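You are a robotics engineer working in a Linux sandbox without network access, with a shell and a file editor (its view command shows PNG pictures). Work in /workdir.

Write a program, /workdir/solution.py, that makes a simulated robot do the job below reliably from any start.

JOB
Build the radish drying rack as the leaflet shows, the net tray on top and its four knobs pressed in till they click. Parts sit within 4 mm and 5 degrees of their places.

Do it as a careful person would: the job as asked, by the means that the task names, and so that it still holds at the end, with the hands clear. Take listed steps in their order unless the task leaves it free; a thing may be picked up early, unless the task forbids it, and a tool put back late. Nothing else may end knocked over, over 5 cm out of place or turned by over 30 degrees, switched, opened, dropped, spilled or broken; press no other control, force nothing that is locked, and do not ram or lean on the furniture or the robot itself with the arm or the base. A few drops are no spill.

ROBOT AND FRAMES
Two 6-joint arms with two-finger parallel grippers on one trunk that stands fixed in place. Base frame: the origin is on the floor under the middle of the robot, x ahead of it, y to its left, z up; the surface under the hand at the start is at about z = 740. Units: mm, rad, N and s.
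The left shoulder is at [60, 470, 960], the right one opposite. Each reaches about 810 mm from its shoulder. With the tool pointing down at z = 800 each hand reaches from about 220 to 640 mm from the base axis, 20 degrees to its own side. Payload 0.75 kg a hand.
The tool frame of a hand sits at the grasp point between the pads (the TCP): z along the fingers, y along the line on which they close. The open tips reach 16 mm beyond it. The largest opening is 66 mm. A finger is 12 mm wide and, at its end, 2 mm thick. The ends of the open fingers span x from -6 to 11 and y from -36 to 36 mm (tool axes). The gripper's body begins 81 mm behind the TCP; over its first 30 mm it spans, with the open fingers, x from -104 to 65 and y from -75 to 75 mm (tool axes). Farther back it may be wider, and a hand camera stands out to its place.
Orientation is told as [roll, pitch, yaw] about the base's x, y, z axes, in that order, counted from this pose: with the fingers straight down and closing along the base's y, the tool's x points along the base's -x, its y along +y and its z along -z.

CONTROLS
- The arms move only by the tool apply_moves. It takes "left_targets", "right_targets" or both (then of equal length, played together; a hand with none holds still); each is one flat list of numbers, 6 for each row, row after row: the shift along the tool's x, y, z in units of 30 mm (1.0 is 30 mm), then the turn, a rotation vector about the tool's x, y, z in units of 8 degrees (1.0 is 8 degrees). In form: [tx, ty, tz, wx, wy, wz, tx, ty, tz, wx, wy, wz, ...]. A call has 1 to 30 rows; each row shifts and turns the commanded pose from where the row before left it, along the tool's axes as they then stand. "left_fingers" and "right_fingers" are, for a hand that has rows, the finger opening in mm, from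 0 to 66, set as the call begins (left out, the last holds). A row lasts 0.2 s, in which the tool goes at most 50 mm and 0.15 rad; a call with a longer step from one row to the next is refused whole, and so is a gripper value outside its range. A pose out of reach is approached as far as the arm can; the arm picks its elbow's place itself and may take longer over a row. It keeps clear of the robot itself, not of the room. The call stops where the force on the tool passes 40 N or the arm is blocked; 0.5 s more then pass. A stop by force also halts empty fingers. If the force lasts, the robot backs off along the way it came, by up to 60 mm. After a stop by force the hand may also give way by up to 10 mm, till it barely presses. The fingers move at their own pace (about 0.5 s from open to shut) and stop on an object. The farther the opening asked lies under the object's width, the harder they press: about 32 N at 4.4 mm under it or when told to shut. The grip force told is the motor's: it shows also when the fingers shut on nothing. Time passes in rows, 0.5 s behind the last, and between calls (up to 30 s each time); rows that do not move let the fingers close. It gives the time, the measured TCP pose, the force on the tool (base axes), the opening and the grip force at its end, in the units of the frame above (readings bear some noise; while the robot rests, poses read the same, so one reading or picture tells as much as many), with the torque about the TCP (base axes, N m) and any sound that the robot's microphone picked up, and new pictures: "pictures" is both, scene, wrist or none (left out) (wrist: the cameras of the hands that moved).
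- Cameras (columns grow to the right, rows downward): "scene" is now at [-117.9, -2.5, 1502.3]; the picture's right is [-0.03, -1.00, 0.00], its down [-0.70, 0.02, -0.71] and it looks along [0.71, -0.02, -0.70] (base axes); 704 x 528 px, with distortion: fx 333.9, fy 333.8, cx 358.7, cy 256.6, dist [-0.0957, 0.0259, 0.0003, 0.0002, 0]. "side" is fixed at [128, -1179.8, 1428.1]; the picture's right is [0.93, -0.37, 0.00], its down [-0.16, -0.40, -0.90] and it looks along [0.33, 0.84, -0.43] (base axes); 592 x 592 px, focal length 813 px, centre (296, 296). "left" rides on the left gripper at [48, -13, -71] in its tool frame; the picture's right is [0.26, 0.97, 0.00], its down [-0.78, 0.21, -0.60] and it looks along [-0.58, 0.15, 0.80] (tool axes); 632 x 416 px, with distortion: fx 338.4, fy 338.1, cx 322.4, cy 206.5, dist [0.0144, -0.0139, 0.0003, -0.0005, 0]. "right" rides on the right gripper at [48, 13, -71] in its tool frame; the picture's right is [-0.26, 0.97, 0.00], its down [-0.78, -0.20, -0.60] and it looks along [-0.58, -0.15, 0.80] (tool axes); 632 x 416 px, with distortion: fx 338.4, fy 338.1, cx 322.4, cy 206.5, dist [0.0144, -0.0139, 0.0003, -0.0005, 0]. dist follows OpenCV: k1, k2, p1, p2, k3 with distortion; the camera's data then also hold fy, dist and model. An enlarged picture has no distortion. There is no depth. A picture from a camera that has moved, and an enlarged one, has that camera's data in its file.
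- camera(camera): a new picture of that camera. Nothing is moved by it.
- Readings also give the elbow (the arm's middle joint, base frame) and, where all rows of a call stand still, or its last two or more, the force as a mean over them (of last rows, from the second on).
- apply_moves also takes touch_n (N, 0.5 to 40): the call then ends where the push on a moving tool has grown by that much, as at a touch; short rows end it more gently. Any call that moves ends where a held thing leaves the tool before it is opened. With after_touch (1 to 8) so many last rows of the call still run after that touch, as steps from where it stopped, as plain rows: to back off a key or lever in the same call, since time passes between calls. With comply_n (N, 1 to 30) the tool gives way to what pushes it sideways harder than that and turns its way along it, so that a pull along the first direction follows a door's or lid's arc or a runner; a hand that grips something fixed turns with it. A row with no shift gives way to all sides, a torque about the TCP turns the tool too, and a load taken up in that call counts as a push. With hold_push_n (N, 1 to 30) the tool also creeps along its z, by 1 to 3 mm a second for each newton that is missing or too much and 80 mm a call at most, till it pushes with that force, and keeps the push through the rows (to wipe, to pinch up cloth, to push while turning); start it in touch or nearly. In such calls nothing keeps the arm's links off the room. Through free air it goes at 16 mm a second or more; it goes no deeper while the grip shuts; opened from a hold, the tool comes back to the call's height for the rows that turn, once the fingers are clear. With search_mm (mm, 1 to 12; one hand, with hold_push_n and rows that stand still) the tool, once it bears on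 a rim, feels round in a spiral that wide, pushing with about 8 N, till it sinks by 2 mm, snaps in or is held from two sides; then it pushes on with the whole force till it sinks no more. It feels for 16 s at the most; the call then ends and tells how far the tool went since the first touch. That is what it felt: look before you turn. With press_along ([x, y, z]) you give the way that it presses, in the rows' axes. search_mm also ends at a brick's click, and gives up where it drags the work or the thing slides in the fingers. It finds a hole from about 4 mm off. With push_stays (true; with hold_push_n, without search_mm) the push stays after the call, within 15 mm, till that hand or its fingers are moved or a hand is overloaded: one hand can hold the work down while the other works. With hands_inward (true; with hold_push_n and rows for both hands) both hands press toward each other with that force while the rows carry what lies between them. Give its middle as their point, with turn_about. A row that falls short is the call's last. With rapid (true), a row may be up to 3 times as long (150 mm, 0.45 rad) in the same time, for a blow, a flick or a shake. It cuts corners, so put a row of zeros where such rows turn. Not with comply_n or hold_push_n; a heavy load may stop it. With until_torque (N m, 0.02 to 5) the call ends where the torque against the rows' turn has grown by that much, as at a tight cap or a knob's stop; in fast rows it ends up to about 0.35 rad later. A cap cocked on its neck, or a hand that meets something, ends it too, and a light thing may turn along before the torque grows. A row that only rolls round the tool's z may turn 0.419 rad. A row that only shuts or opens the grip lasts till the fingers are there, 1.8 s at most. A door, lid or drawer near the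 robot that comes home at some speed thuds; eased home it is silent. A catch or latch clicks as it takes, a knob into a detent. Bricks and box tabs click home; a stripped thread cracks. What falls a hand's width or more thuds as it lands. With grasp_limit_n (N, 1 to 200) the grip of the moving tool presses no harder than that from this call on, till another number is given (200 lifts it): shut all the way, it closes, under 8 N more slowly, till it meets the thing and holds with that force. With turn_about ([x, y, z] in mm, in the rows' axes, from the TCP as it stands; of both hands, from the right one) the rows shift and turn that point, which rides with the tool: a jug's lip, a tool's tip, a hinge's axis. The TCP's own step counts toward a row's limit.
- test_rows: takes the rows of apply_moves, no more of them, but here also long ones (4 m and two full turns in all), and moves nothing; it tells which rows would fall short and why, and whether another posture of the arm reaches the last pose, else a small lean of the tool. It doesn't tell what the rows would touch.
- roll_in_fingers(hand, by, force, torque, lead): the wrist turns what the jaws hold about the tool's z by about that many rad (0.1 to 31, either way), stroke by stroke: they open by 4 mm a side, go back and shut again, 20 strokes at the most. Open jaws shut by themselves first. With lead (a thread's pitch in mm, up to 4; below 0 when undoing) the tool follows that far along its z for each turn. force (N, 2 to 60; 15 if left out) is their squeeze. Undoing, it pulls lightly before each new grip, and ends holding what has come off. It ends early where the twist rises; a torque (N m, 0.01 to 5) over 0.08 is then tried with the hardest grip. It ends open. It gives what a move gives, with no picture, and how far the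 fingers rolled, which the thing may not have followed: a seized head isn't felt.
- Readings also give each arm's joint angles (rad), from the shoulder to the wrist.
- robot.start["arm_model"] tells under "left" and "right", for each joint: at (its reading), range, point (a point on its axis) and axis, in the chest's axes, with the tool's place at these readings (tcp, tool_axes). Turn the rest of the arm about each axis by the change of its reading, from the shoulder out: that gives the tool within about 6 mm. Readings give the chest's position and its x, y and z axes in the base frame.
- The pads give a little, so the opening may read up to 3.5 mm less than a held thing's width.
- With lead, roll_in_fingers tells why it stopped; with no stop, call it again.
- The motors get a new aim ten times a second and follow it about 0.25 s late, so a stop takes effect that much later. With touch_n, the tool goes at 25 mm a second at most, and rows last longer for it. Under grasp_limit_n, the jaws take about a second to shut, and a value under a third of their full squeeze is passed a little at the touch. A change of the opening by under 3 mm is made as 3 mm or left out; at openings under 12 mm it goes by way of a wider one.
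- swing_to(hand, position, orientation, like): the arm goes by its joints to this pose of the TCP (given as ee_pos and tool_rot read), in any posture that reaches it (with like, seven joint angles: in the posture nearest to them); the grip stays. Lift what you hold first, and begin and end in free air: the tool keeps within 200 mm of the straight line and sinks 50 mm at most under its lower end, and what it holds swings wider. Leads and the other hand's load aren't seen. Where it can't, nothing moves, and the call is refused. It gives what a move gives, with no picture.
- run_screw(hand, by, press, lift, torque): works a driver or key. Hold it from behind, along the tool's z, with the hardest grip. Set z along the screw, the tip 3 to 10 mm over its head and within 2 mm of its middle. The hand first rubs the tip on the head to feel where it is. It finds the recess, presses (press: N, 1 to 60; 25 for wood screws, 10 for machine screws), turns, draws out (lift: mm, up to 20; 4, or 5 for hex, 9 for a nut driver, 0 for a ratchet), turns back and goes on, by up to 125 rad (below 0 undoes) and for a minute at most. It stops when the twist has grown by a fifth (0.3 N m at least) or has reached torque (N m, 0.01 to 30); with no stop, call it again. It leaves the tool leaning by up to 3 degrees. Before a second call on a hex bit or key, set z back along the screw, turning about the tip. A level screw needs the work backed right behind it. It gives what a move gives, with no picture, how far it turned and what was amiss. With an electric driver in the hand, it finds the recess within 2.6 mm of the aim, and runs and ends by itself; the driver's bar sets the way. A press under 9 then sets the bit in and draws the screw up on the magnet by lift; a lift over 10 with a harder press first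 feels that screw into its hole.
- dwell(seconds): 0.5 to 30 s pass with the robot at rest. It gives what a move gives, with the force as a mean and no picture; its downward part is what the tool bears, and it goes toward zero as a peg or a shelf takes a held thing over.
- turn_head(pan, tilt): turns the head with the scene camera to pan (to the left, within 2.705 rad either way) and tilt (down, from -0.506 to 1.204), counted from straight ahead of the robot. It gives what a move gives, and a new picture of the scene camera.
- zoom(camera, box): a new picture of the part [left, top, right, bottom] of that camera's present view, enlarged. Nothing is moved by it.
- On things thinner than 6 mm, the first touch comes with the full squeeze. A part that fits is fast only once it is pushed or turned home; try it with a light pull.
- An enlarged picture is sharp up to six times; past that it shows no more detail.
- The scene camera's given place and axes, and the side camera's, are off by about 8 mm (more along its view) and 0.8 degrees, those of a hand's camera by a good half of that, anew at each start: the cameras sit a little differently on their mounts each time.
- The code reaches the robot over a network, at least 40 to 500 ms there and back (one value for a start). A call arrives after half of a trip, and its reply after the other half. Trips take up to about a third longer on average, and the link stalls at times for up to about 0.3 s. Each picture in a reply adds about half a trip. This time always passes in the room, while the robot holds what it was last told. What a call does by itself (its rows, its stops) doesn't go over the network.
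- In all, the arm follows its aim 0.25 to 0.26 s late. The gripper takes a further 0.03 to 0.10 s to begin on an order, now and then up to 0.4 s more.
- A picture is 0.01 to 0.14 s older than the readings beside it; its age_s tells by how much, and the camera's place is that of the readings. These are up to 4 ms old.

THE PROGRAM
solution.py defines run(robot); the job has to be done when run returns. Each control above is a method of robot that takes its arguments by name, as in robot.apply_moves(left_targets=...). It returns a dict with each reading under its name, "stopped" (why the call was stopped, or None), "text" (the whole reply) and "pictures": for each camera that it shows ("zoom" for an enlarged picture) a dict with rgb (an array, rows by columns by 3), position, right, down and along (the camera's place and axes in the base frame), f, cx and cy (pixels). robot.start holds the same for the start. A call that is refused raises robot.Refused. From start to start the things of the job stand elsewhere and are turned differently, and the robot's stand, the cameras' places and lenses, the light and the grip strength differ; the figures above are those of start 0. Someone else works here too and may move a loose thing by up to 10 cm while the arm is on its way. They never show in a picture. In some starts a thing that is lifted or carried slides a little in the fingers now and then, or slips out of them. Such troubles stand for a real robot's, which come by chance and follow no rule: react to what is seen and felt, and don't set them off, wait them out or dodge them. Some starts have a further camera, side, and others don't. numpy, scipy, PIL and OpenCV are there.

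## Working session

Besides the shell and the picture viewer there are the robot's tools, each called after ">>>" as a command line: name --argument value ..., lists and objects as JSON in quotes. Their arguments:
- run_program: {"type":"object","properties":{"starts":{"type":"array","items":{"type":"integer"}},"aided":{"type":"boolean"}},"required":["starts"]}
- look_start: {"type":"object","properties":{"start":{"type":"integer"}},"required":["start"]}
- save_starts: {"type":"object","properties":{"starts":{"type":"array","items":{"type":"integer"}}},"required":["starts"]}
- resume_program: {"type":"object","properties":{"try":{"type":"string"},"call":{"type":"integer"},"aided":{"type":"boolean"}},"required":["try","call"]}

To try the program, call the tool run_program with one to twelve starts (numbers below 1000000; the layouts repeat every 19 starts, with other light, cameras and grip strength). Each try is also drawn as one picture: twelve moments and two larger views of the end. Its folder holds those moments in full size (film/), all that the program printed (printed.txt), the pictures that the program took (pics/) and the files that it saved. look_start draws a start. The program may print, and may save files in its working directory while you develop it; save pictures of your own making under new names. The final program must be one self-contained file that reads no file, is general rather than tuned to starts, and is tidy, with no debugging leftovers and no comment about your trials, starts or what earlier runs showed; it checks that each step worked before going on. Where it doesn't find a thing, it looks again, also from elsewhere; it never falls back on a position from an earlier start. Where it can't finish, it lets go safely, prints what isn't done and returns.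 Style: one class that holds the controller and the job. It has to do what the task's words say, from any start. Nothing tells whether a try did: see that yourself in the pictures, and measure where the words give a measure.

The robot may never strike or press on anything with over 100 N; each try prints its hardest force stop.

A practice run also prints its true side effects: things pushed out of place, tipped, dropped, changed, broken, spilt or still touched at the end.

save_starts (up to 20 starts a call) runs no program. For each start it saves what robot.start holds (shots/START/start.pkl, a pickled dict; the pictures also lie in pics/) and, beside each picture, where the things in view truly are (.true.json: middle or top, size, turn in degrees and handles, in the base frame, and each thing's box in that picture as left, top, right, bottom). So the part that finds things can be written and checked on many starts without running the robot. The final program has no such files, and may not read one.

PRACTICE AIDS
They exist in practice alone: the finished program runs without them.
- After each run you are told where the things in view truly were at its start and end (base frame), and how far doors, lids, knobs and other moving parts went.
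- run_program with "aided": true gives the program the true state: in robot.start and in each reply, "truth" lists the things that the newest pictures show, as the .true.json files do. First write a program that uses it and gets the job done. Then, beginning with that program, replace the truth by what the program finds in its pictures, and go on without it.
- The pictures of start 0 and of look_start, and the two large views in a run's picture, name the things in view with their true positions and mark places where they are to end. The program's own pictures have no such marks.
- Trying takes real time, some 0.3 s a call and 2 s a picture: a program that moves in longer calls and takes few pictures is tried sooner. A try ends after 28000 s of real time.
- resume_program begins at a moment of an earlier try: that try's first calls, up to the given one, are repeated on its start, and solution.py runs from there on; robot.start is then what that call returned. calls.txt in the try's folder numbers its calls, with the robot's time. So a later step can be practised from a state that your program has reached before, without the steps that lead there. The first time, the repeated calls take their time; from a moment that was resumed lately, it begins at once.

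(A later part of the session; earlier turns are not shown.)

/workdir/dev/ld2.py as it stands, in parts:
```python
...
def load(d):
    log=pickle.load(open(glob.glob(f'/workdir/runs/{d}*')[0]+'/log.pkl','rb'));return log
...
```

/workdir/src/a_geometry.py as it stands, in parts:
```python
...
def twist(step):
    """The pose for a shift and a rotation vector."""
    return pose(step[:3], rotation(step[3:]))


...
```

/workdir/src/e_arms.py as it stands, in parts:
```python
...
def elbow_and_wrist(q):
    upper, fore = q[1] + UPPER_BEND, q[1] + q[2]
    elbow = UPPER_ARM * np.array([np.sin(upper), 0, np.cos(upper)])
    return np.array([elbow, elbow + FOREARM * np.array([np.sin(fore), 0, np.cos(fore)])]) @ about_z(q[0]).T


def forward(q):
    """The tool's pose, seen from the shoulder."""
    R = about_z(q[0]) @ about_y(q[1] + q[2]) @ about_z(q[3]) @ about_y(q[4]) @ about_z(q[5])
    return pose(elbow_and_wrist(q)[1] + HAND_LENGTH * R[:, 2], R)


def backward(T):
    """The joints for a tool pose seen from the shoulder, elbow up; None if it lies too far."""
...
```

```bash
cd /workdir && sed -n 331,611p src/h_job.py
```

```text
        attach(thing, arm.hand)
        self.lift(arm, carry(thing.T, foot(thing)), HOVER)

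    def lower(self, arm, seat, goal):
        """Brings the load gently down to goal, a pose in the seat's frame; tells whether it got there."""
        thing = arm.held
        tray = thing.kind in TRAYS

        def target(height):
            return shifted(world(frame(goal, seat)), height * UP)

        def sink(height, *limits):
            return self.settle(arm, carry(thing.T, foot(thing)), carry(target(height), foot(thing)), *limits)

        self.square_up(arm, target(HOVER - 2) @ inverse(thing.T), (0.5, 0.5, 0.25) if tray else 0.5)
        self.slide(arm, carry(thing.T, foot(thing)), carry(target(17), foot(thing)), 4)
        sink(15)
        if seat is None:
            sink(9, 0.8, 3)
            return all(sink(height, 0.8, 3) < 1.2 for height in (5, 2.5, 0, -2.5)) or True
        if tray:
            self.look(arm, seat)
            sink(15)
        if all(sink(height, 0.8, 3) < 4 for height in (9, 6, 3)):
            sink(0.5, 0.8, 3)
            self.look(arm, seat)
            if angle_between(world(thing)[:3, 2], target(0)[:3, 2]) < 2 and sink(-0.3, 0.8, 2) < 2:
                return True
        self.lift(arm, carry(thing.T, foot(thing)), HOVER - (world(thing) - target(0))[2, 3])
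        return False

    def leave(self, arm, seat, goal):
        """Leaves the load at goal, a pose in the frame of seat (None: on the table), and checks that it sits there."""
        thing = arm.held
        for _ in range(5):
            arm.slack, hold = np.eye(4), thing.T
            T = best_leaving(arm, thing.kind, hold, world(frame(goal, seat)), self.points(thing))[1]
            if T is None:
                raise RuntimeError(f"the {thing.kind} cannot be set down as it is held")
            goal = inverse(world(frame(np.eye(4), seat))) @ T @ hold
            self.travel(arm, shifted(T, HOVER * UP))
            self.look(arm, seat)
            if angle_between(hold[:3, 2], thing.T[:3, 2]) < 5 and self.lower(arm, seat, goal):
                break
        else:
            raise RuntimeError(f"the {thing.kind} does not go into its place")
        opening = opening_for(thing.kind, thing.T)
        arm.held, thing.parent, thing.T = None, seat, goal
        self.grip(arm, opening)
        self.slide(arm, TCP, carry(arm.hand.T, -BACK_OFF * UP), 10)
        self.look(arm, thing, 4.0)
        off = inverse(goal) @ thing.T
        if seat and (np.linalg.norm(off[:3, 3]) > 3 or angle_between(off[:3, 2], UP) > (2 if thing.kind in TRAYS else 4)):
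            attach(thing, None)

    def move(self, plan, seat, goal):
        if plan.cost == np.inf:
            raise RuntimeError("a part cannot be brought to its place")
        self.make_way(plan.arm)
        if not plan.arm.held:
            self.take(plan.arm, plan.thing, plan.hold)
        self.leave(plan.arm, seat, goal)

    def press(self, knob):
        """Presses a knob down with the shut fingers, ever harder, till it clicks; then checks its height."""
        points, options = self.points(knob), []
        for arm, tilt in itertools.product(self.arms, range(0, 57, 8)):
            arm.slack = np.eye(4)
            top = carry(world(knob), KNOB_HEAD * UP)
            poses = [pose(top) @ spin @ pose(turn=leaning(0, tilt)) @ pose(-FINGERTIP) for spin in SPINS]
            cost, T = best_station(arm, poses, points, 0)
            options.append((cost + tilt / 25 + np.linalg.norm(place_of(arm.hand) - top) / 2000, arm, T))
        _, arm, T = min(options, key=lambda option: option[0])
        if T is None:
            raise RuntimeError("a knob cannot be reached from above")
        self.make_way(arm)
        self.travel(arm, shifted(T, HOVER * UP), opening=30)
        self.look(arm, knob, 2.0)
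        self.grip(arm, 0)
        top = carry(world(knob), KNOB_HEAD * UP)
        self.slide(arm, FINGERTIP, top + 5 * UP, 4)
        self.settle(arm, FINGERTIP, top + 2 * UP, 1.0)
        self.sounds, aims, motion = "", [arm.aim], jacobian(arm.q)
        trim = np.zeros(3)
        for push in np.arange(4, 52, 3.5):
            aims.append(aims[0] - push * motion[2] / STIFFNESS + np.linalg.inv(motion)[:, :3] @ trim)
            self.send(arm, aims[-1:])
            trim += 0.7 * (top - carry(arm.hand.T, FINGERTIP)) * (1, 1, 0)
            if "snap" in self.sounds or arm.force[2] > 35.5:
                break
        self.send(arm, aims[::-1])
        self.lift(arm, FINGERTIP, HOVER)
        self.grip(arm, 30)
        self.look(arm, knob, 4.0)
        if "snap" not in self.sounds and knob.T[2, 3] > TRAY_HEIGHT + KNOB_PROUD / 3:
            raise RuntimeError("a knob does not click")

    # ------------------------------------------------------------ building

    def loose(self, kind):
        """The parts of a kind that are not in the rack: one that is in a hand, or else all."""
        held = of_kind([arm.held for arm in self.arms if arm.held], kind)
        return held or [thing for thing in of_kind(self.things, kind) if lineage(thing)[-1].kind != TRAYS[0]]

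    def choose_site(self, base, knob_cost):
        """A pose for the rack that both arms reach well, if possible where its base stands now."""
        knobs, trays = self.loose("knob"), of_kind(self.things, *TRAYS)
        around = np.r_[self.fence, skins(of_kind(self.things, "board", *TRAYS[1:]))]
        around = around[np.unique(np.round(around[:, :2] / 6), axis=0, return_index=True)[1]]
        options = [(1.5, T) for T in SITES]
        if base.parent is None and abs(base.T[2, 3] - TABLE_Z) < 2:
            options.append((0.0, base.T))
        places = [place_of(knob)[None] for knob in knobs]
        options = [(cost + site_cost(self.arms, T, around) + sum(knob_cost for p in places if gap_around(T, p) < 28), T)
                   for cost, T in options]
        ways = {tray.kind: takings(self.arms, tray, self.points(tray, *knobs)) for tray in trays}
        points, best = self.points(*knobs, *trays), (np.inf, None)
        for cost, T in sorted(options, key=lambda option: option[0]):
            if cost >= best[0]:
                break
            for more in building_costs(self.arms, T, {k: ways[k] for k in TRAYS[T is base.T:]}, points):
                cost += max(0, more - 3)
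                if cost >= best[0]:
                    break
            else:
                best = (cost, T)
        if best[1] is None:
            raise RuntimeError("there is no room for the rack")
        return best[1]

    def lay_aside(self, thing, goals, later, cost):
        """Lays a post or knob where it can be taken to a goal at less than this cost, among the later things."""
        now, then = self.points(thing), obstacles([other for other in later if other is not thing], self.fence)
        ways, eye = takings(self.arms, thing, now, makeshift=True), place_of(self.lens)
        spots = PLAN[::5, ::5][~grown(~self.table, 50)[::5, ::5]]
        room = KDTree(np.r_[now, then][:, :2]).query(spots)[0]
        spots = np.c_[spots, np.full(len(spots), TABLE_Z + WIDTHS[thing.kind] / 2)]
        seen = cast(later + self.things, eye, unit(spots - eye))[3] < 0
        reach = np.min([np.linalg.norm((spots - arm.shoulder)[:, :2], axis=1) for arm in self.arms], axis=0)
        order = np.abs(reach - 400) / 100 + 100 / (room + 1) + np.linalg.norm(spots - place_of(thing), axis=1) / 400
        spots = [spots[k] for k in np.argsort(order) if room[k] > 45 and seen[k] and reach[k] < 620]
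        while spots and ways:
            for T in [laid(spots[0], heading) for heading in np.radians((180, 90, -90, 0))]:
                plan = best_move(ways, T, now)
                onward = takings(self.arms, part(thing.kind, T), then) if plan.cost < np.inf else []
                if any(best_move(onward, goal, then).cost < cost for goal in goals):
                    self.move(plan, None, T)
                    return True
            spots = [spot for spot in spots if np.linalg.norm(spot - spots[0]) > 90]
        return False

    def free_a_knob(self):
        """Lays aside one knob that the rack would stand on, hide or put out of reach; tells whether it did."""
        built, eye = rack(self.site, len(TRAYS)), place_of(self.lens)
        later = built + of_kind(self.things, "board", "knob")
        goals = [world(built[-1]) @ pose(corner) for corner in CORNERS]
        for knob in list(self.awkward):
            points = obstacles([thing for thing in later if thing is not knob], self.fence)
            hidden = cast(built, eye, unit(place_of(knob) - eye)[None])[3][0] >= 0
            ways = [] if hidden else takings(self.arms, knob, points)
            if any(best_move(ways, goal, points).cost < FAIR_COST + 1 for goal in goals):
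                self.awkward.remove(knob)
            elif self.lay_aside(knob, goals, later, FAIR_COST):
                self.awkward.remove(knob)
                return True
        return False

    def set_base(self, base):
        """Sets the drip tray where the rack can be built."""
        self.site = self.choose_site(base, np.inf)
        if self.site is not base.T:
            self.move(self.plan(base, self.site), None, self.site)
            self.surveyed = False

    def delay(self, thing, shoulder):
        """Orders posts or knobs: stray ones first, then those that bar the way to a knob, then the nearest."""
        barring = any(np.linalg.norm(place_of(knob) - place_of(thing)) < 130 for knob in self.awkward)
        return np.linalg.norm(place_of(thing) - shoulder) + 1000 * (thing.parent is not None) - 150 * barring

    def fill_corner(self, tray, corners):
        """Puts a post or knob into one of these corners of a tray, or lays one ready for that."""
        kind, options = fastener(tray), []
        for corner in corners:
            goal = pose(corner + KNOB_PROUD * (kind == "knob") * UP)
            shoulder = self.arms[not any(corner is left for left in ordered_corners(tray)[:2])].shoulder
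            for thing in sorted(self.loose(kind), key=lambda t: self.delay(t, shoulder)):
                plan = self.plan(thing, world(tray) @ goal)
                if plan.cost < FAIR_COST:
                    return self.move(plan, tray, goal)
                options.append((plan, goal))
        if not options:
            raise RuntimeError(f"a {kind} is not to be found")
        plan, goal = min(options, key=lambda option: option[0].cost)
        for thing in self.loose(kind) if plan.cost > FAIR_COST + 3 else []:
            if self.lay_aside(thing, [world(tray) @ pose(c) for c in corners], self.things, min(plan.cost - 2, 2 * FAIR_COST)):
                return
        self.move(plan, tray, goal)

    def stack(self, below):
        """Sets the next tray on the four posts."""
        tray = self.loose(TRAYS[TRAYS.index(below.kind) + 1])[0]
        self.move(self.plan(tray, world(below) @ pose(TIER * UP)), below, pose(TIER * UP))
        self.surveyed = tray.parent is None

    def advance(self):
        """Does the next thing that the leaflet asks for; tells whether anything was left to do."""
        if not self.calibrated:
            self.calibrate()
        if not self.surveyed:
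            self.survey()
        base = of_kind(self.things, TRAYS[0])[0]
        built = family(self.things, base)
        top = max(of_kind(built, *TRAYS), key=lambda tray: TRAYS.index(tray.kind))
        held = [arm.held.kind for arm in self.arms if arm.held]
        settled = len(built) > 1 or "post" in held or (self.site is not None and same_stand(self.site, world(base)))
        self.site = world(base) if settled else self.choose_site(base, 0.3)
        if top.kind != TRAYS[-1] and not held and self.free_a_knob():
            return True
        if not settled and "knob" not in held:
            self.set_base(base)
            return True
        corners = ordered_corners(top)
        filled = [[t for t in built if t.parent is top and np.linalg.norm(t.T[:3, 3] - c) < 10] for c in corners]
        empty = [corner for corner, there in zip(corners, filled) if not there]
        self.step = min(1 + 2 * TRAYS.index(top.kind) + (not empty), len(STEPS) - 1)
        if held == ["knob"] and top.kind != TRAYS[-1]:
            self.put_back()
        elif top.kind == TRAYS[-1]:
            self.clicked &= {k for k in range(4) if filled[k]}
            waiting = [k for k in range(4) if filled[k] and k not in self.clicked]
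            if waiting and not held:
                self.press(filled[waiting[0]][0])
                self.clicked.add(waiting[0])
                self.surveyed = len(self.clicked) < 4
            elif empty:
                self.fill_corner(top, empty)
            else:
                return False
        elif empty:
            self.fill_corner(top, empty)
        else:
            self.stack(top)
        return True

    def put_back(self):
        """Leaves what a hand holds where it was taken from."""
        for arm in self.arms:
            if arm.held:
                self.leave(arm, None, arm.held.origin)

    def get_clear(self):
        """Opens the empty hands and takes the arms away."""
        for arm in self.arms:
            if not arm.held and arm.width < 27:
                self.grip(arm, 40)
        self.park(*self.arms)

    def work(self):
        """Builds the rack; after each trouble it looks at everything again."""
        trouble = "it takes too many steps"
        for _ in range(90):
            try:
                if self.setbacks and not self.surveyed:
                    self.get_clear()
                if not self.advance():
                    print("The rack is built and its four knobs have clicked.")
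                    return
                self.setbacks = 0
            except (RuntimeError, self.robot.Refused) as error:
                self.surveyed, self.setbacks = False, self.setbacks + 1
                if self.setbacks > 5:
                    trouble = error
                    break
        for ending in (self.put_back, self.get_clear):
            with contextlib.suppress(RuntimeError, self.robot.Refused):
                ending()
        print(f"Not done: {', '.join(STEPS[self.step:])} ({trouble}).")


def run(robot):
    RackBuilder(robot).work()
```

```bash
cd /workdir && cat build.py dev/dbg.py dev/w.py dev/sub.py dev/lib.py dev/ld2.py dev/replay.py dev/rawlib.py; ls runs | tail -20
```

```text
import sys,glob
parts=sorted(glob.glob('/workdir/src/*.py'))
s=''.join(open(p).read() for p in parts)
for extra in sys.argv[1:]: s+='\n\n'+open(f'/workdir/dev/{extra}.py').read()
open('/workdir/solution.py','w').write(s.rstrip('\n')+'\n')
compile(s,'solution.py','exec');print(len(s.splitlines()),'lines')
import pickle,time,traceback
np.set_printoptions(precision=1,suppress=True,linewidth=200)
def deg(x): return np.round(np.r_[x[:3],np.degrees(x[3:])],2)
class Log:
    def __init__(s,robot): s.robot=robot;s.log=[('start',{},robot.start)];s.start=robot.start;s.Refused=robot.Refused;s.truth=robot.start.get('truth');s.t=0
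    def __getattr__(s,n):
        def f(**k):
            r=getattr(s.robot,n)(**k);s.log.append((n,k,r))
            if r.get('truth'): s.truth=r['truth']
            s.t=r.get('t',s.t)
            return r
        return f
    def save(s): pickle.dump(s.log,open('log.pkl','wb'))
LOG=open('dbg.txt','w')
def say(*a,**k):
    print(*a,*[f'{n}={np.round(v,2) if not isinstance(v,str) else v}' for n,v in k.items()],file=LOG,flush=True)
def draw(view,groups,scale=1.5):
    im=cv2.resize(view.rgb.clip(0,255).astype(np.uint8),None,fx=scale,fy=scale,interpolation=cv2.INTER_CUBIC)
    for g in groups:
        if g.view is not view: continue
        ok=(g.weight>0)&(np.abs(edge_gaps(g))<1.3) if hasattr(g,'weight') else np.ones(len(g.points),bool)
        for p,o in zip(edge_pixels(g),ok):
            cv2.circle(im,tuple(int(x) for x in np.round(((p+.5)*scale-.5)*16)),14,(0,255,0) if o else (255,0,255),-1,cv2.LINE_AA,4)
    return im
def _note(self,tag,view=None,groups=(),**k):
    n=len(self.robot.log)-1
    say(f'[{n} {self.robot.t:.0f}s] {tag}',**k)
    if view is not None: cv2.imwrite(f'fit_{n:03d}_{tag.replace(" ","_")}.jpg',draw(view,groups)[...,::-1])
RackBuilder.note=_note
_fit=fit;LAST={}
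def fit(views,things,free,wanted=None,search=True):
    g,l=_fit(views,things,free,wanted,search);LAST.update(views=views,groups=g,left=l);return g,l
def _n(s): return f'[{len(s.robot.log)-1} {s.robot.t:.0f}s]'
def _pic(s,tag):
    for k,v in enumerate(LAST.get('views',[])):
        cv2.imwrite(f'fit_{len(s.robot.log)-1:04d}_{tag.replace(" ","_")}{k or ""}.jpg',draw(v,LAST['groups'],1.5 if v.size[0]<800 else 1)[...,::-1],[1,80])
def _r(v): return ' '.join(f'{x:.1f}' for x in v)
class X(RackBuilder):
    def advance(s):
        try: return super().advance()
        except (RuntimeError,s.robot.Refused) as e:
            tb=traceback.extract_tb(e.__traceback__)
            say(_n(s),'!!!',e,'<','<'.join(f.name for f in tb[::-1][:7]));s.errs=getattr(s,'errs',[])+[f'{len(s.robot.log)-1}:{e}'];raise
    def read(s,r):
        super().read(r)
        if r.get('heard') and hasattr(s.robot,'log'): say(_n(s),'HEARD',r['heard'])
    def survey(s):
        try: super().survey()
        finally:
            say(_n(s),'survey',str({k:s.missing(k) for k in COUNTS if s.missing(k)}),'; '.join(f'{t.kind} {place_of(t)[0]:.0f},{place_of(t)[1]:.0f},{place_of(t)[2]-740:.0f}' for t in s.things if t.parent is None),'built',len(family(s.things,of_kind(s.things,TRAYS[0])[0])) if s.things else 0)
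    def calibrate_arm(s,arm,tray):
        super().calibrate_arm(arm,tray)
        res=[deg(untwist(inverse(modelled_pose(arm,q,arm.errors))@T)) for q,T,_ in arm.sightings]
        say(_n(s),'calibrated',arm.name,len(res),'res',_r(np.abs(res).max(0)) if res else '','err',_r(np.degrees(arm.errors[:6])),'|',_r(deg(arm.errors[6:12])))
    def check_hold(s,arm,view):
        t=arm.held;h=t.T
        try: super().check_hold(arm,view)
        finally: s._h=f' hold {_r(deg(untwist(t.T@inverse(h))))} a={agreement(LAST["groups"])[0]:.2f}/{agreement(LAST["groups"])[1]}'
    def look(s,arm,target,play=1.0):
        H=arm.hand.T;W=world(target) if target else None;s._h=''
        try: super().look(arm,target,play)
        finally:
            g=LAST['groups'];rel=''
            if target:
                d=carry(inverse(arm.hand.T),place_of(target))-carry(inverse(H),W[:3,3])
                rel=f'{target.kind} rel {_r(arm.hand.T[:3,:3]@d)} moved {_r(place_of(target)-W[:3,3])} a={agreement(g,[target])[0]:.2f}/{agreement(g,[target])[1]} all={agreement(g)[0]:.2f}/{agreement(g)[1]}'
            say(_n(s),'  look',arm.name[0],rel,s._h);_pic(s,target.kind if target else 'hold')
    def move(s,plan,seat,goal):
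        if plan.cost<np.inf: say(_n(s),'MOVE',plan.thing.kind,_r(place_of(plan.thing)),'->',_r(world(frame(goal,seat))[:3,3]),plan.arm.name,f'cost {plan.cost:.1f} tilt-in-hand {angle_between(plan.hold[:3,2],-UP):.0f}')
        super().move(plan,seat,goal)
    def grip(s,arm,opening):
        super().grip(arm,opening)
        if opening==0: say(_n(s),'  grip',f'{arm.width:.1f}')
    def settle(s,arm,point,goal,*a):
        n=len(s.robot.log);r=super().settle(arm,point,goal,*a)
        say(_n(s),f'    settle z={goal[2]-740:.1f} n={len(s.robot.log)-n} off',_r(carry(arm.hand.T,point)-goal),'F',_r(arm.force));return r
    def square_up(s,arm,T,tol):
        n=len(s.robot.log);super().square_up(arm,T,tol)
        say(_n(s),f'    square n={len(s.robot.log)-n} off',_r(np.degrees(rotation_vector(T[:3,:3]@arm.hand.T[:3,:3].T))))
    def lower(s,arm,seat,goal):
        r=super().lower(arm,seat,goal);say(_n(s),'  lower',r,_r(deg(untwist(inverse(world(frame(goal,seat)))@world(arm.held)))));return r
    def leave(s,arm,seat,goal):
        t=arm.held;super().leave(arm,seat,goal)
        if seat: say(_n(s),'  left','OK' if t.parent is seat else 'NOT SEATED',_r(carry(inverse(world(seat)),place_of(t))),f'tilt {angle_between(world(t)[:3,2],world(seat)[:3,2]):.1f}')
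    def press(s,k):
        say(_n(s),'PRESS',_r(place_of(k)),f'z0={k.T[2,3]:.1f}')
        try: super().press(k)
        finally: say(_n(s),'  pressed',s.sounds,_r(k.T[:3,3]))
def run(robot):
    rb=Log(robot);x=X(rb);t0=time.process_time()
    try: x.work()
    except Exception: say(traceback.format_exc());print(traceback.format_exc())
    finally:
        print(f'{len(rb.log)} calls {rb.t:.0f}s cpu {time.process_time()-t0:.0f}',*getattr(x,'errs',[]),sep=' | ')
        for _,_,r in rb.log[1:]:
            for p in r.get('pictures',{}).values(): p['rgb']=cv2.imencode('.png',p['rgb'])[1]
        rb.save()
def sub(f,a,b):
    f='/workdir/'+f;s=open(f).read();assert s.count(a)==1,(f,a,s.count(a));open(f,'w').write(s.replace(a,b))
import glob,time,pickle,json,sys
for _p in sorted(glob.glob('/workdir/src/*.py')): exec(compile(open(_p).read(),_p,'exec'))
np.set_printoptions(precision=2,suppress=True,linewidth=170)
def draw(view,groups,scale=2):
    im=cv2.resize(view.rgb.clip(0,255).astype(np.uint8),None,fx=scale,fy=scale,interpolation=cv2.INTER_CUBIC)
    for g in groups:
        if g.view is not view: continue
        ok=(g.weight>0)&(np.abs(edge_gaps(g))<1.3) if hasattr(g,'weight') else np.ones(len(g.points),bool)
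        for p,o in zip(edge_pixels(g),ok):
            cv2.circle(im,tuple(int(x) for x in np.round(((p+.5)*scale-.5)*16)),14 if scale<3 else 24,(0,255,0) if o else (255,0,255),-1,cv2.LINE_AA,4)
    return im
def mont(ims,n,path,scale=1):
    h=max(i.shape[0] for i in ims);w=max(i.shape[1] for i in ims)
    ims=[np.pad(i,((0,h-i.shape[0]),(0,w-i.shape[1]),(0,0))) for i in ims]
    while len(ims)%n: ims.append(ims[0]*0)
    m=np.vstack([np.hstack(ims[i:i+n]) for i in range(0,len(ims),n)])
    if scale!=1: m=cv2.resize(m,None,fx=scale,fy=scale,interpolation=cv2.INTER_AREA if scale<1 else cv2.INTER_CUBIC)
    cv2.imwrite(path,m[...,::-1])
def truth_things(T):
    out=[];seen=set()
    for t in T:
        c=np.array(t['centre']);a=np.radians(t['yaw']);n=t['name']
        if (n,tuple(c)) in seen: continue
        seen.add((n,tuple(c)))
        if 'tray' in n: out.append(part(n,pose(c-[0,0,16],about_z(a))))
        elif 'knob' in n:
            R=about_z(a+np.pi)@about_y(np.pi/2);out.append(part('knob',pose(c-4.5*R[:,2],R)))
    P=np.array(sorted({tuple(t['centre']) for t in T if 'post' in t['name']}));dy=[o for o in out if o.kind=='drip tray'][0].T[1,3]
    for side in (P[P[:,1]>dy],P[P[:,1]<dy]):
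        if len(side)<4: continue
        d=unit(side[-1]-side[0]);c=side.mean(0)-48*d
        b=part('board',pose([c[0],c[1],740],about_z(bearing(d))));out.append(b)
        for k in range(2,6): out.append(part('post',pose(HOLES[k]),b))
    return out
def shot(s):
    r=pickle.load(open(f'/workdir/shots/{s}/start.pkl','rb'));T=[]
    for f in sorted(glob.glob(f'/workdir/shots/{s}/pics/*.true.json')):
        t=json.load(open(f));T+=t if isinstance(t,list) else t['things']
    return r,truth_things(T)
from lib import *
def load(d):
    log=pickle.load(open(glob.glob(f'/workdir/runs/{d}*')[0]+'/log.pkl','rb'));return log
def pic(log,n,k=None):
    p=log[n][2]['pictures'];p=p[k] if k else list(p.values())[0]
    return cv2.imdecode(p['rgb'],1) if p['rgb'].ndim<3 else p['rgb']
def fits(d,ns,path='/workdir/my/a.png',n=3,scale=.55):
    D=glob.glob(f'/workdir/runs/{d}*')[0]
    mont([cv2.imread(f)[...,::-1] for k in ns for f in sorted(glob.glob(f'{D}/fit_{k:04d}*'))],n,path,scale)
# replays a try offline up to a call, with the try's own code; gives the builder and the module's globals
import glob,pickle,os,sys,cv2,numpy as np,types,tempfile
class Stop(BaseException): pass
def decode(r):
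    r=dict(r);r['pictures']={k:dict(p,rgb=cv2.imdecode(p['rgb'],1) if p['rgb'].ndim<3 else p['rgb']) for k,p in r.get('pictures',{}).items()};return r
def state(d,N):
    D=glob.glob(f'/workdir/runs/{d}*')[0];f=f'{D}/state_{N}.pkl'
    if os.path.exists(f): return pickle.load(open(f,'rb'))
    log=pickle.load(open(D+'/log.pkl','rb'));cwd=os.getcwd();os.chdir(tempfile.mkdtemp())
    G={'__name__':'x'};exec(open(D+'/solution.py').read(),G)
    class Fake:
        start=log[0][2];Refused=KeyError;n=0
        def __getattr__(s,name):
            def g(**k):
                Fake.n+=1
                if Fake.n>N: raise Stop
                assert log[Fake.n][0]==name,(Fake.n,name,log[Fake.n][0])
                return decode(log[Fake.n][2])
            return g
    b=G['RackBuilder'](Fake())
    try: b.work()
    except Stop: pass
    os.chdir(cwd);st={k:v for k,v in b.__dict__.items() if k!='robot'};pickle.dump(st,open(f,'wb'));return st
def collect(d,method='look'):
    """States (and arguments) just before each call of a method, with the number of calls made by then."""
    D=glob.glob(f'/workdir/runs/{d}*')[0];f=f'{D}/states_{method}.pkl'
    if os.path.exists(f): return pickle.load(open(f,'rb'))
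    log=pickle.load(open(D+'/log.pkl','rb'));cwd=os.getcwd();os.chdir(tempfile.mkdtemp())
    G={'__name__':'x'};exec(open(D+'/solution.py').read(),G);out=[]
    class Fake:
        start=log[0][2];Refused=KeyError;n=0
        def __getattr__(s,name):
            def g(**k):
                Fake.n+=1
                if Fake.n>=len(log) or log[Fake.n][0]!=name: raise Stop
                return decode(log[Fake.n][2])
            return g
    B=G['RackBuilder'];orig=getattr(B,method)
    def hook(s,*a,**k):
        out.append((Fake.n,pickle.dumps(({k:v for k,v in s.__dict__.items() if k not in('robot','head_picture')},a))));return orig(s,*a,**k)
    setattr(B,method,hook)
    try: B(Fake()).work()
    except Stop: pass
    os.chdir(cwd);pickle.dump(out,open(f,'wb'));return out
if __name__=='__main__':
    for d in sys.argv[1:]: print(d,len(collect(d)))
import numpy as np,cv2
from scipy.spatial.transform import Rotation
class Raw:
    def __init__(s,robot,h): s.robot=robot;s.h=h;s.r=robot.start;s.show('start')
    def show(s,tag):
        r,h=s.r,s.h;print(tag,r[h+'_ee_pos'],np.degrees(r[h+'_tool_rot']).round(1),'F',r[h+'_ft_force'],'w',r[h+'_gripper_width'],r[h+'_gripper_force'],r.get('heard') or '')
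    def R(s): return Rotation.from_euler('xyz',s.r[s.h+'_tool_rot']).as_matrix()@np.diag([-1,1,-1])
    def go(s,d=(0,0,0),n=1,w=None,tag='',**k):
        row=list(s.R().T@np.array(d,float)/30/n)+[0,0,0]
        if w is not None: k[s.h+'_fingers']=w
        s.r=s.robot.apply_moves(**{s.h+'_targets':row*n},**k);s.show(tag or f'{d} {w}')
022_start28
023_start29
023_start30
023_start31
023_start32
023_start33
023_start34
023_start35
023_start36
023_start37
024_start38
025_start1
026_start38
026_start46
026_start49
027_start38
028_start38
029_start38
030_start38
031_start38
```

```bash
cd /workdir && sed -n 1,60p runs/026_start46/dbg.txt | cut -c1-220; cd dev && python -c "
from ld2 import *
log=load('026_start46')
for n in range(50,72):
    name,k,r=log[n]
    if name!='apply_moves': print(n,name);continue
    t=np.array(k.get('left_targets',[])).reshape(-1,6)
    print(n,len(t),(t[:,:3].sum(0)*30).round(1),(t[:,3:].sum(0)*8).round(1),k.get('left_fingers'),'|',r['left_ee_pos'],np.degrees(r['left_tool_rot']).round(1),'F',r['left_ft_force'],'T',r['left_torque'],'w',r['left_gripper_width'],r['left_gripper_force'],np.round(r['left_joint angles'],3),r['stopped'])
print(log[62][2]['text'])
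"
```

```text
[10 16s] survey {} net tray 433,-368,0; slatted tray 614,444,-0; drip tray 490,69,-0; board 465,281,0; board 479,-111,0; knob 301,179,12; knob 293,349,12; knob 459,-186,12; knob 338,-205,12 built 1
[26 74s] calibrated left 6 res 0.4 1.0 0.3 0.1 0.1 0.1 err -0.8 0.2 -0.3 3.4 -0.9 -0.5 | -11.4 -3.4 0.9 0.2 0.0 -0.1
[43 131s] calibrated right 7 res 0.5 0.4 0.4 0.1 0.1 0.1 err 0.4 0.4 -0.4 -1.0 0.8 0.8 | -2.7 -0.8 -0.1 0.1 -0.1 0.1
[48 138s] survey {} net tray 433,-368,0; slatted tray 614,444,-0; drip tray 490,69,-0; board 465,281,0; board 479,-111,0; knob 301,179,12; knob 293,349,12; knob 459,-186,12; knob 338,-205,12 built 1
[48 138s] MOVE drip tray 489.6 68.7 740.0 -> 460.0 85.0 740.0 left cost 1.4 tilt-in-hand 12
[51 158s]   look l drip tray rel -1.4 1.4 -0.8 moved -1.2 1.2 0.0 a=0.84/218 all=0.84/218 
[51 158s]     square n=0 off -0.5 0.6 0.0
[58 164s]     settle z=29.4 n=5 off 0.3 0.2 -0.0 F 1.7 -2.4 0.1
[59 166s]   grip 7.9
[62 171s] !!! the left arm stopped: stopped in row 8 (left hand): the arm was blocked; the commanded pose is now the measured one < send<drive<travel<leave<leave<move<move
[70 185s] survey {} net tray 433,-368,0; slatted tray 614,444,0; board 465,281,0; board 479,-111,0; knob 301,179,12; knob 293,349,12; knob 459,-187,12; knob 338,-205,12 built 1
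[70 185s] MOVE drip tray 377.8 745.3 1017.6 -> 460.0 85.0 740.0 left cost 0.9 tilt-in-hand 12
[73 202s]   look l   hold -1.1 -0.0 -4.8 0.8 -3.0 -0.9 a=0.96/45
[77 207s]     square n=4 off -0.1 0.1 0.4
[80 209s]     settle z=15.0 n=2 off 0.4 0.5 -0.8 F 0.8 -0.5 -2.8
[81 210s]     settle z=9.0 n=1 off -0.1 -0.2 0.4 F 0.3 -0.3 -1.6
[84 213s]     settle z=5.0 n=3 off -0.8 -0.6 -0.2 F -2.1 2.7 2.8
[87 215s]     settle z=2.5 n=3 off 0.5 -1.7 2.2 F -4.6 5.3 14.0
[87 215s]   lower True 1.7 0.5 4.7 0.7 -0.8 -0.8
[90 219s]   look l drip tray rel 0.9 -3.5 0.1 moved 0.2 -2.6 0.0 a=0.94/223 all=0.94/223 
[95 226s] survey {} net tray 433,-368,0; slatted tray 614,444,-0; drip tray 461,82,-0; board 465,281,0; board 479,-111,0; knob 301,179,12; knob 293,349,12; knob 459,-187,12; knob 338,-205,12 built 1
[95 226s] MOVE post 441.2 281.1 756.0 -> 532.0 190.1 772.0 left cost 0.9 tilt-in-hand 18
[97 240s]   look l post rel 0.3 0.3 0.5 moved 0.3 0.2 0.0 a=0.96/77 all=0.97/272 
[98 242s]     square n=1 off -0.2 -0.1 -0.1
[103 246s]     settle z=60.4 n=3 off 0.3 0.1 -0.0 F -0.7 1.3 -0.2
[104 248s]   grip 17.2
[108 255s]   look l drip tray rel -0.6 0.3 -0.1 moved -0.6 0.3 0.0 a=0.93/144 all=0.93/144  hold 1.1 0.6 0.6 0.1 0.2 -0.0 a=0.86/135
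[110 258s]     square n=2 off 0.2 0.2 0.2
[116 263s]     settle z=35.0 n=5 off 0.1 -0.4 -0.4 F 0.6 -0.3 -0.5
[119 266s]     settle z=29.0 n=3 off -0.0 -0.2 0.2 F 0.5 0.1 1.6
[121 267s]     settle z=26.0 n=2 off -0.5 0.1 -0.5 F 0.2 0.0 0.8
[123 269s]     settle z=23.0 n=2 off -0.1 -0.2 -0.5 F -3.1 1.5 0.3
[124 270s]     settle z=20.5 n=1 off -0.4 0.0 -0.7 F -2.5 1.3 1.6
[125 270s]   look l drip tray rel -0.7 0.3 -0.1 moved -0.5 0.2 0.0 a=0.93/133 all=0.93/133  hold 0.0 -0.0 -0.0 -0.1 0.0 0.0 a=0.69/122
[125 270s]     settle z=19.7 n=0 off 0.4 -0.3 0.1 F -3.8 0.9 1.2
[125 270s]   lower True 0.3 -0.1 -0.1 -0.2 -0.5 -0.3
[128 275s]   look l post rel 1.0 -0.8 0.3 moved -0.1 -0.1 -0.2 a=0.77/97 all=0.87/231 
[128 275s]   left OK -109.8 68.3 31.8 tilt 0.2
[128 275s] MOVE post 489.5 280.6 756.0 -> 394.5 194.3 772.0 left cost 0.9 tilt-in-hand 18
[130 279s]   look l post rel -0.8 -0.2 -0.0 moved -0.2 -0.4 0.0 a=0.95/74 all=0.98/232 
[130 279s]     square n=0 off 0.9 0.5 0.3
[134 283s]     settle z=60.4 n=2 off 0.5 -0.0 0.1 F -0.3 -0.5 -0.4
[135 284s]   grip 17.2
[139 290s]   look l drip tray rel 1.7 -0.1 0.2 moved 1.0 -0.5 0.0 a=0.91/159 all=0.91/159  hold -0.1 0.2 -0.2 0.1 -0.1 -0.0 a=0.78/105
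[140 292s]     square n=1 off -0.2 -0.3 0.2
[144 295s]     settle z=35.0 n=3 off 0.6 -0.1 0.7 F 1.6 -1.0 0.0
[146 297s]     settle z=29.0 n=2 off -0.4 0.1 0.1 F 0.6 -0.4 1.0
[148 298s]     settle z=26.0 n=2 off 0.1 0.7 -0.0 F 0.5 0.5 1.2
[150 300s]     settle z=23.0 n=2 off -0.4 0.2 -0.6 F 0.7 0.3 0.7
[151 301s]     settle z=20.5 n=1 off -0.2 -0.0 0.0 F -0.5 1.5 3.6
[152 302s]   look l drip tray rel 0.1 0.0 0.8 moved -0.2 0.3 -0.0 a=0.87/157 all=0.87/157  hold -0.1 0.1 -0.1 0.1 0.1 -0.0 a=0.49/103
[152 302s]     settle z=19.7 n=0 off -0.0 0.0 0.3 F -1.7 1.9 3.5
[152 302s]   lower True -0.0 0.1 0.0 -0.3 -0.0 -0.4
[155 306s]   look l post rel 0.7 -0.2 0.1 moved 0.1 0.3 0.0 a=0.68/80 all=0.86/350 
[155 306s]   left OK -110.0 -68.1 32.0 tilt 0.4
[155 306s] MOVE post 454.6 -111.3 756.0 -> 525.8 -29.1 772.0 right cost 1.2 tilt-in-hand 26
[158 319s]   look r post rel 0.9 0.7 1.1 moved 0.4 0.3 -0.0 a=1.00/79 all=0.83/223 
[158 319s]     square n=0 off -0.3 0.5 -0.3
[163 324s]     settle z=60.4 n=3 off -0.5 0.2 -0.2 F 1.3 0.2 -0.3
[164 325s]   grip 17.5
50 2 [ 1.  -7.1  3.1] [ 0.1 -0.1  0.6] 28.0 | [451.6, 24.0, 813.6] [ -2.2 -10.8 -34.6] F [-3.1, 3.7, 0.9] T [0.06, 0.05, 0.04] w 28.1 0.0 [ 0.85  0.89  0.    1.   -0.01  1.06  0.25] None
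51 1 [0. 0. 0.] [0. 0. 0.] None | [451.7, 23.9, 813.7] [ -2.2 -10.8 -34.6] F [-2.8, 3.1, -0.3] T [0.04, 0.04, 0.03] w 28.1 0.1 [ 0.85  0.89  0.    1.   -0.01  1.06  0.25] None
52 3 [ 2.2  2.3 24.5] [-0. -0.  0.] None | [453.7, 21.6, 790.5] [ -2.2 -10.8 -34.6] F [-2.5, 2.7, 0.8] T [0.07, 0.06, 0.01] w 28.1 0.1 [ 0.85  0.94  0.    0.98 -0.01  1.03  0.25] None
53 3 [ 1.   1.4 19.8] [ 0. -0.  0.] None | [455.6, 20.2, 769.6] [ -2.2 -10.8 -34.6] F [-3.0, 3.5, 0.8] T [0.06, 0.06, 0.0] w 28.1 0.0 [ 0.85  0.98  0.    0.97 -0.01  1.    0.25] None
54 1 [-0.6  0.7  0. ] [-0.  0. -0.] None | [456.2, 19.6, 768.9] [ -2.2 -10.8 -34.6] F [-2.5, 3.1, 0.3] T [0.01, 0.01, 0.02] w 28.1 0.1 [ 0.85  0.99  0.    0.96 -0.01  1.    0.25] None
55 1 [-0.4  0.8 -2.9] [ 0. -0. -0.] None | [457.8, 20.6, 768.9] [ -2.2 -10.9 -34.5] F [-0.2, 2.2, 0.3] T [-0.05, -0.02, 0.01] w 28.1 0.1 [ 0.85  0.99  0.    0.96 -0.01  1.    0.25] None
56 1 [ 0.5 -3.2 -0.5] [ 0.  0. -0.] None | [457.6, 20.8, 768.9] [ -2.2 -10.8 -34.5] F [-0.7, 2.2, 0.7] T [-0.05, -0.02, 0.03] w 28.1 0.0 [ 0.85  0.99  0.    0.96 -0.01  1.    0.25] None
57 1 [ 0.1 -1.5 -1.1] [-0.  0.  0.] None | [456.9, 21.3, 768.6] [ -2.1 -10.6 -34.5] F [-2.5, 1.7, -0.9] T [-0.03, -0.01, 0.01] w 28.1 0.1 [ 0.85  0.99  0.    0.96 -0.01  1.    0.25] None
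58 1 [1.4 0.  2. ] [ 0. -0.  0.] None | [457.2, 20.6, 768.8] [ -2.2 -10.8 -34.5] F [1.7, -2.4, 0.1] T [0.0, 0.06, -0.01] w 28.1 0.1 [ 0.85  0.99  0.    0.96 -0.01  1.    0.25] None
59 2 [0. 0. 0.] [0. 0. 0.] 0 | [457.0, 20.4, 768.8] [ -2.2 -10.8 -34.4] F [1.5, -0.7, 0.3] T [-0.1, 0.11, -0.02] w 7.9 25.6 [ 0.85  0.99  0.    0.96 -0.01  1.    0.25] None
60 3 [ -8.1  -1.9 -17.8] [-0. -0.  0.] None | [456.5, 20.6, 778.1] [ -2.   -9.5 -34.1] F [-2.3, 2.7, -4.4] T [-0.33, 0.18, -0.01] w 7.9 25.7 [ 0.85  0.99  0.    0.93 -0.01  1.06  0.26] None
61 4 [ -4.4  -1.3 -16.5] [ 0. -0.  0.] None | [456.6, 20.2, 786.6] [ -1.8  -8.8 -34.1] F [1.2, -2.1, -6.2] T [-0.29, 0.13, -0.01] w 7.9 25.9 [ 0.85  0.99  0.    0.9  -0.01  1.1   0.26] None
62 20 [ 91.  -17.8  -2.4] [10.3 -0.3 52.1] None | [439.4, 44.7, 768.9] [ -2.3  -3.  -44.1] F [-3.9, 4.7, -2.6] T [-0.2, 0.06, 0.02] w 7.9 26.1 [0.83 0.97 0.   0.99 0.04 1.13 0.04] stopped in row 8 (left hand): the arm was blocked; the commanded pose is now the measured one
63 30 [  16.2  703.5 -328.3] [ -5.2  -5.  -72.5] None | [426.8, 56.3, 780.9] [ -2.4   3.  -44.6] F [1.3, -1.0, -3.9] T [-0.21, 0.27, 0.03] w 7.9 25.5 [0.83 0.96 0.   0.95 0.04 1.28 0.04] stopped in row 5 (left hand): the arm was blocked; the commanded pose is now the measured one
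64 30 [  55.3  695.1 -314.4] [  2.1  -5.  -74.2] None | [423.1, 68.1, 809.5] [ -2.7   8.4 -44.8] F [-2.3, 1.0, -4.5] T [-0.13, 0.22, -0.04] w 8.2 25.3 [0.82 0.96 0.   0.87 0.05 1.46 0.03] stopped in row 6 (left hand): the arm was blocked; the commanded pose is now the measured one
65 30 [  90.8  682.8 -284. ] [  9.   -5.2 -74.5] None | [446.4, 108.3, 847.9] [ -3.   14.  -41.5] F [-4.2, 3.9, -5.0] T [-0.17, 0.23, -0.06] w 8.2 26.4 [0.73 0.96 0.   0.74 0.05 1.68 0.01] stopped in row 9 (left hand): the arm was blocked; the commanded pose is now the measured one
66 29 [ 151.3  616.6 -224.5] [ 16.5  -4.7 -70.8] None | [434.8, 693.7, 1046.7] [-5.4 14.7 30.2] F [5.1, 3.6, -2.9] T [-0.25, -0.26, 0.0] w 8.2 25.9 [-0.58  0.48  0.    0.96  0.09  1.96 -0.01] None
67 turn_head
68 zoom
69 zoom
70 zoom
71 30 [-269.3 -573.5  350.7] [ -1.9 -12.1 120.7] None | [400.7, 79.4, 802.7] [ -1.5 -13.8 -87.8] F [-0.3, 0.0, -4.1] T [0.07, 0.35, -0.05] w 8.2 25.5 [ 0.78  0.67  0.    1.47  0.24  0.86 -0.9 ] None
t: 170.8
left_ee_pos: [439.4, 44.7, 768.9]
left_tool_rot: [-0.04, -0.052, -0.77]
left_ft_force: [-3.9, 4.7, -2.6]
left_torque: [-0.2, 0.06, 0.02]
left_gripper_width: 7.9
left_gripper_force: 26.1
left_joint angles: [0.829, 0.969, 0.0, 0.988, 0.042, 1.133, 0.042]
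left_elbow: [250.0, 263.0, 1081.2]
right_ee_pos: [330.1, -640.5, 1059.8]
right_tool_rot: [0.014, -0.014, -0.566]
right_ft_force: [0.4, -0.8, 0.0]
right_torque: [0.03, 0.07, 0.03]
right_gripper_width: 66.0
right_gripper_force: 0.1
right_joint angles: [-0.572, -0.141, 0.0, 1.733, 0.016, 1.538, -0.007]
right_elbow: [74.0, -478.8, 1265.0]
left joints allow a turn about the tool's z of: [2.967, -2.967]
chest position: [-0.1, 0.0, 959.9]
chest axes: [[1.0, 0.0, 0.0], [0.0, 1.0, 0.0], [0.0, 0.0, 1.0]]
head pan, tilt: [0.0, 0.85]
stops so far: 1
stopped in row 8 (left hand): the arm was blocked; the commanded pose is now the measured one
```

```bash
cd /workdir/dev && cat > /tmp/d1.py <<'E'
from ld2 import *
import re
for d in ['026_start46']:
    log=load(d)
    r=log[0][2];signs={'left':np.array([-1,1,1,-1,1,-1]),'right':np.array([1,1,1,1,1,1])}
    Q=lambda r,h: np.delete(r[h+'_joint angles'],2)*signs[h]
    cmd={h:forward(Q(r,h)) for h in signs}
    for n in range(1,72):
        name,k,r=log[n]
        if name!='apply_moves': continue
        for h in signs:
            if h+'_targets' not in k: continue
            t=np.array(k[h+'_targets']).reshape(-1,6)*np.r_[[30]*3,[np.radians(8)]*3]
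            qs=[]
            for row in t: cmd[h]=cmd[h]@twist(row);qs.append(backward(cmd[h]))
            if n>=58 and n<=66:
                m=re.search(r'row (\d+)',r['stopped'] or '');j=int(m[1]) if m else len(qs)
                np.set_printoptions(precision=3)
                print(n,'row',j,'cmd',qs[j-1],'got',Q(r,h),'lag mm',(forward(qs[j-1])[:3,3]-forward(Q(r,h))[:3,3]).round(0));print('   q1 cmd',np.array(qs)[:j+1,1])
            if r['stopped']: cmd[h]=forward(Q(r,h))
E
python /tmp/d1.py 2>&1 || (cp /tmp/d1.py . && python d1.py)
```

```text
Traceback (most recent call last):
  File "/tmp/d1.py", line 1, in <module>
    from ld2 import *
ModuleNotFoundError: No module named 'ld2'
58 row 1 cmd [-0.856  0.973  0.978  0.013  0.994 -0.252] got [-0.85   0.986  0.963  0.01   1.002 -0.25 ] lag mm [-3. -2.  3.]
   q1 cmd [0.973]
59 row 2 cmd [-0.856  0.973  0.978  0.013  0.994 -0.252] got [-0.85   0.986  0.963  0.01   1.002 -0.251] lag mm [-3. -2.  3.]
   q1 cmd [0.973 0.973]
60 row 3 cmd [-0.856  0.963  0.932  0.013  1.051 -0.251] got [-0.85   0.986  0.927  0.009  1.059 -0.255] lag mm [ 0. -5. 13.]
   q1 cmd [0.973 0.97  0.963]
61 row 4 cmd [-0.857  0.944  0.909  0.013  1.092 -0.251] got [-0.85   0.986  0.895  0.009  1.103 -0.257] lag mm [ 1. -6. 21.]
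   q1 cmd [0.96  0.957 0.95  0.944]
62 row 8 cmd [-0.82   0.786  1.103 -0.083  1.08   0.188] got [-0.829  0.969  0.988 -0.042  1.133 -0.042] lag mm [ 2. -5. 71.]
   q1 cmd [0.936 0.908 0.898 0.88  0.854 0.822 0.804 0.786 0.766]
63 row 5 cmd [-0.798  0.826  0.922 -0.045  1.316 -0.036] got [-0.829  0.965  0.949 -0.045  1.278 -0.037] lag mm [26. -2. 86.]
   q1 cmd [0.916 0.863 0.833 0.83  0.826 0.821]
64 row 6 cmd [-0.772  0.829  0.859 -0.048  1.477 -0.032] got [-0.817  0.962  0.866 -0.052  1.459 -0.028] lag mm [28.  8. 75.]
   q1 cmd [0.915 0.868 0.841 0.838 0.834 0.829 0.823]
65 row 9 cmd [-0.646  0.834  0.72  -0.052  1.707 -0.024] got [-0.731  0.963  0.744 -0.054  1.679 -0.012] lag mm [37. 29. 76.]
   q1 cmd [0.92  0.886 0.866 0.864 0.86  0.855 0.849 0.842 0.834 0.825]
66 row 29 cmd [ 0.561  0.463  0.902 -0.054  2.006 -0.008] got [ 0.576  0.476  0.963 -0.089  1.963  0.014] lag mm [-1. -0. 22.]
   q1 cmd [0.929 0.918 0.913 0.906 0.896 0.883 0.868 0.851 0.832 0.811 0.789 0.765 0.741 0.716 0.69  0.665 0.64  0.615 0.592 0.569 0.549 0.53  0.513 0.498 0.485 0.475 0.468 0.463
 0.463]
```

```bash
cd /workdir/dev && cat > d1.py <<'E'
from ld2 import *
import re,os
def moment(q):
    e,w=elbow_and_wrist(np.r_[0,q[1:]]);T=forward(np.r_[0,q[1:]])
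    return 9.81e-3*(0.8*0.66*e[0]+0.79*(e[0]+0.33*(w[0]-e[0]))+0.32*(e[0]+0.82*(w[0]-e[0]))+1.12*w[0]+ (0.41*45+0.115*95+0.42*115+0.17*160)*T[0,2]),T[0,3]
rows=[]
for D in sorted(glob.glob('/workdir/runs/*')):
    if not os.path.exists(D+'/log.pkl'): continue
    try: log=pickle.load(open(D+'/log.pkl','rb'))
    except Exception as e: print(D,e);continue
    if not isinstance(log,list) or not isinstance(log[0],tuple) or len(log[0])!=3: continue
    r=log[0][2];signs={'left':np.array([-1,1,1,-1,1,-1]),'right':np.array([1,1,1,1,1,1])}
    Q=lambda r,h: np.delete(r[h+'_joint angles'],2)*signs[h]
    cmd={h:forward(Q(r,h)) for h in signs};prev={h:Q(r,h) for h in signs}
    for n in range(1,len(log)):
        name,k,r=log[n]
        if name!='apply_moves': continue
        for h in signs:
            if h+'_targets' not in k: continue
            t=np.array(k[h+'_targets']).reshape(-1,6)*np.r_[[30]*3,[np.radians(8)]*3]
            for row in t: cmd[h]=cmd[h]@twist(row)
            c=backward(cmd[h]);q=Q(r,h)
            if c is not None and not r['stopped']:
                rows.append((D[-11:],n,h,q[1],q[1]-prev[h][1],q[1]-c[1],*moment(q),moment(prev[h])[0],r[h+'_gripper_width'],r[h+'_ft_force'][2]))
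            if r['stopped']: cmd[h]=forward(q)
            prev[h]=q
pickle.dump(rows,open('/tmp/rows.pkl','wb'))
print('rose at highest moments')
for x in sorted([x for x in rows if x[4]<-0.004],key=lambda x:-min(x[6],x[8]))[:22]: print(*[f'{v:.3f}' if isinstance(v,float) else v for v in x])
print('largest lags')
for x in sorted(rows,key=lambda x:-x[5])[:22]: print(*[f'{v:.3f}' if isinstance(v,float) else v for v in x])
E
python d1.py
```

```text
rose at highest moments
/018_start2 130 left 1.038 -0.021 0.044 13.042 697.021 13.050 17.700 -1.800
/010_start2 230 left 1.025 -0.027 0.041 12.964 692.880 13.008 17.700 -2.600
/010_start2 132 left 1.004 -0.007 0.031 12.667 623.417 12.657 17.700 -1.700
026_start49 271 left 0.908 -0.005 0.013 12.584 655.079 12.621 7.400 -0.600
/018_start2 101 left 0.934 -0.021 0.037 12.530 659.152 12.535 17.700 -2.500
/010_start2 210 left 0.937 -0.030 0.037 12.529 656.377 12.584 17.400 -2.500
026_start49 272 left 0.888 -0.020 0.018 12.528 655.270 12.584 7.400 -1.500
026_start49 273 left 0.881 -0.007 0.017 12.498 654.244 12.528 7.400 -1.400
026_start49 332 left 0.824 -0.007 0.012 12.489 688.481 12.523 17.200 3.600
/010_start2 118 left 0.942 -0.004 0.010 12.440 614.195 12.477 17.700 0.200
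026_start49 367 left 0.803 -0.005 0.017 12.405 685.023 12.466 17.200 0.600
026_start49 368 left 0.792 -0.011 0.018 12.371 685.095 12.405 17.200 -0.100
026_start49 392 left 0.796 -0.009 0.016 12.363 683.425 12.472 17.200 2.000
026_start49 393 left 0.785 -0.011 0.011 12.339 683.623 12.363 17.200 -1.600
/018_start2 36 left 0.885 -0.056 0.033 12.223 587.487 12.423 27.500 -0.700
026_start49 138 right 0.890 -0.014 0.039 12.181 612.627 12.178 17.600 -2.000
/010_start2 161 left 0.871 -0.037 0.032 12.174 586.487 12.303 27.500 -1.100
026_start49 61 left 0.974 -0.012 0.024 12.133 558.306 12.134 22.500 -2.100
/010_start2 121 left 0.862 -0.086 0.030 12.130 600.686 12.422 37.700 -0.900
015_start10 53 left 0.819 -0.115 0.030 12.048 622.916 12.492 38.500 -1.000
026_start38 252 left 0.834 -0.095 0.037 12.047 605.286 12.397 37.500 -1.400
026_start46 284 left 0.909 -0.047 0.010 12.038 557.550 12.074 27.400 -1.100
largest lags
/003_start0 93 left 0.506 0.003 0.544 9.921 480.091 9.910 66.100 0.500
/003_start0 94 left 0.506 0.000 0.544 9.924 480.280 9.921 66.100 0.500
/003_start0 98 left 0.712 0.002 0.440 10.650 458.735 10.646 66.100 0.100
/003_start0 97 left 0.710 0.204 0.438 10.646 459.001 9.933 66.100 0.900
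/003_start0 95 left 0.506 0.000 0.271 9.933 483.001 9.924 66.100 1.000
/003_start0 96 left 0.506 0.000 0.271 9.933 483.001 9.933 66.100 0.000
/003_start0 91 left 0.503 0.000 0.193 9.910 481.192 9.910 66.100 -0.400
/003_start0 92 left 0.503 0.000 0.193 9.910 481.192 9.910 66.100 -0.100
/010_start2 55 right 0.918 0.000 0.074 11.982 568.644 12.012 8.400 -9.700
/010_start2 56 right 0.918 0.000 0.074 11.972 567.586 11.982 8.400 -9.800
/010_start2 54 right 0.918 0.000 0.074 12.012 570.353 12.013 8.400 -8.000
/010_start2 52 right 0.920 -0.002 0.072 11.969 565.863 11.966 8.400 -9.500
/010_start2 53 right 0.918 -0.002 0.066 12.013 569.975 11.969 8.400 -10.200
/010_start2 57 right 0.916 -0.002 0.063 11.975 568.374 11.972 8.400 -8.300
/010_start2 51 right 0.922 -0.001 0.058 11.966 564.693 11.982 8.400 -7.200
026_start49 92 right 0.850 0.000 0.049 11.462 523.552 11.409 7.700 -7.200
/010_start2 46 right 0.890 -0.004 0.046 11.746 548.728 11.742 7.800 -6.100
026_start38 162 left 0.880 -0.021 0.044 11.649 531.050 11.685 7.800 -7.100
/018_start2 130 left 1.038 -0.021 0.044 13.042 697.021 13.050 17.700 -1.800
/010_start2 58 right 0.915 -0.001 0.043 12.012 572.887 11.975 8.400 -6.100
/010_start2 50 right 0.923 -0.002 0.043 11.982 565.725 12.002 8.400 -6.500
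/018_start2 159 right 0.668 0.022 0.042 11.350 575.670 11.128 7.500 -0.900
```

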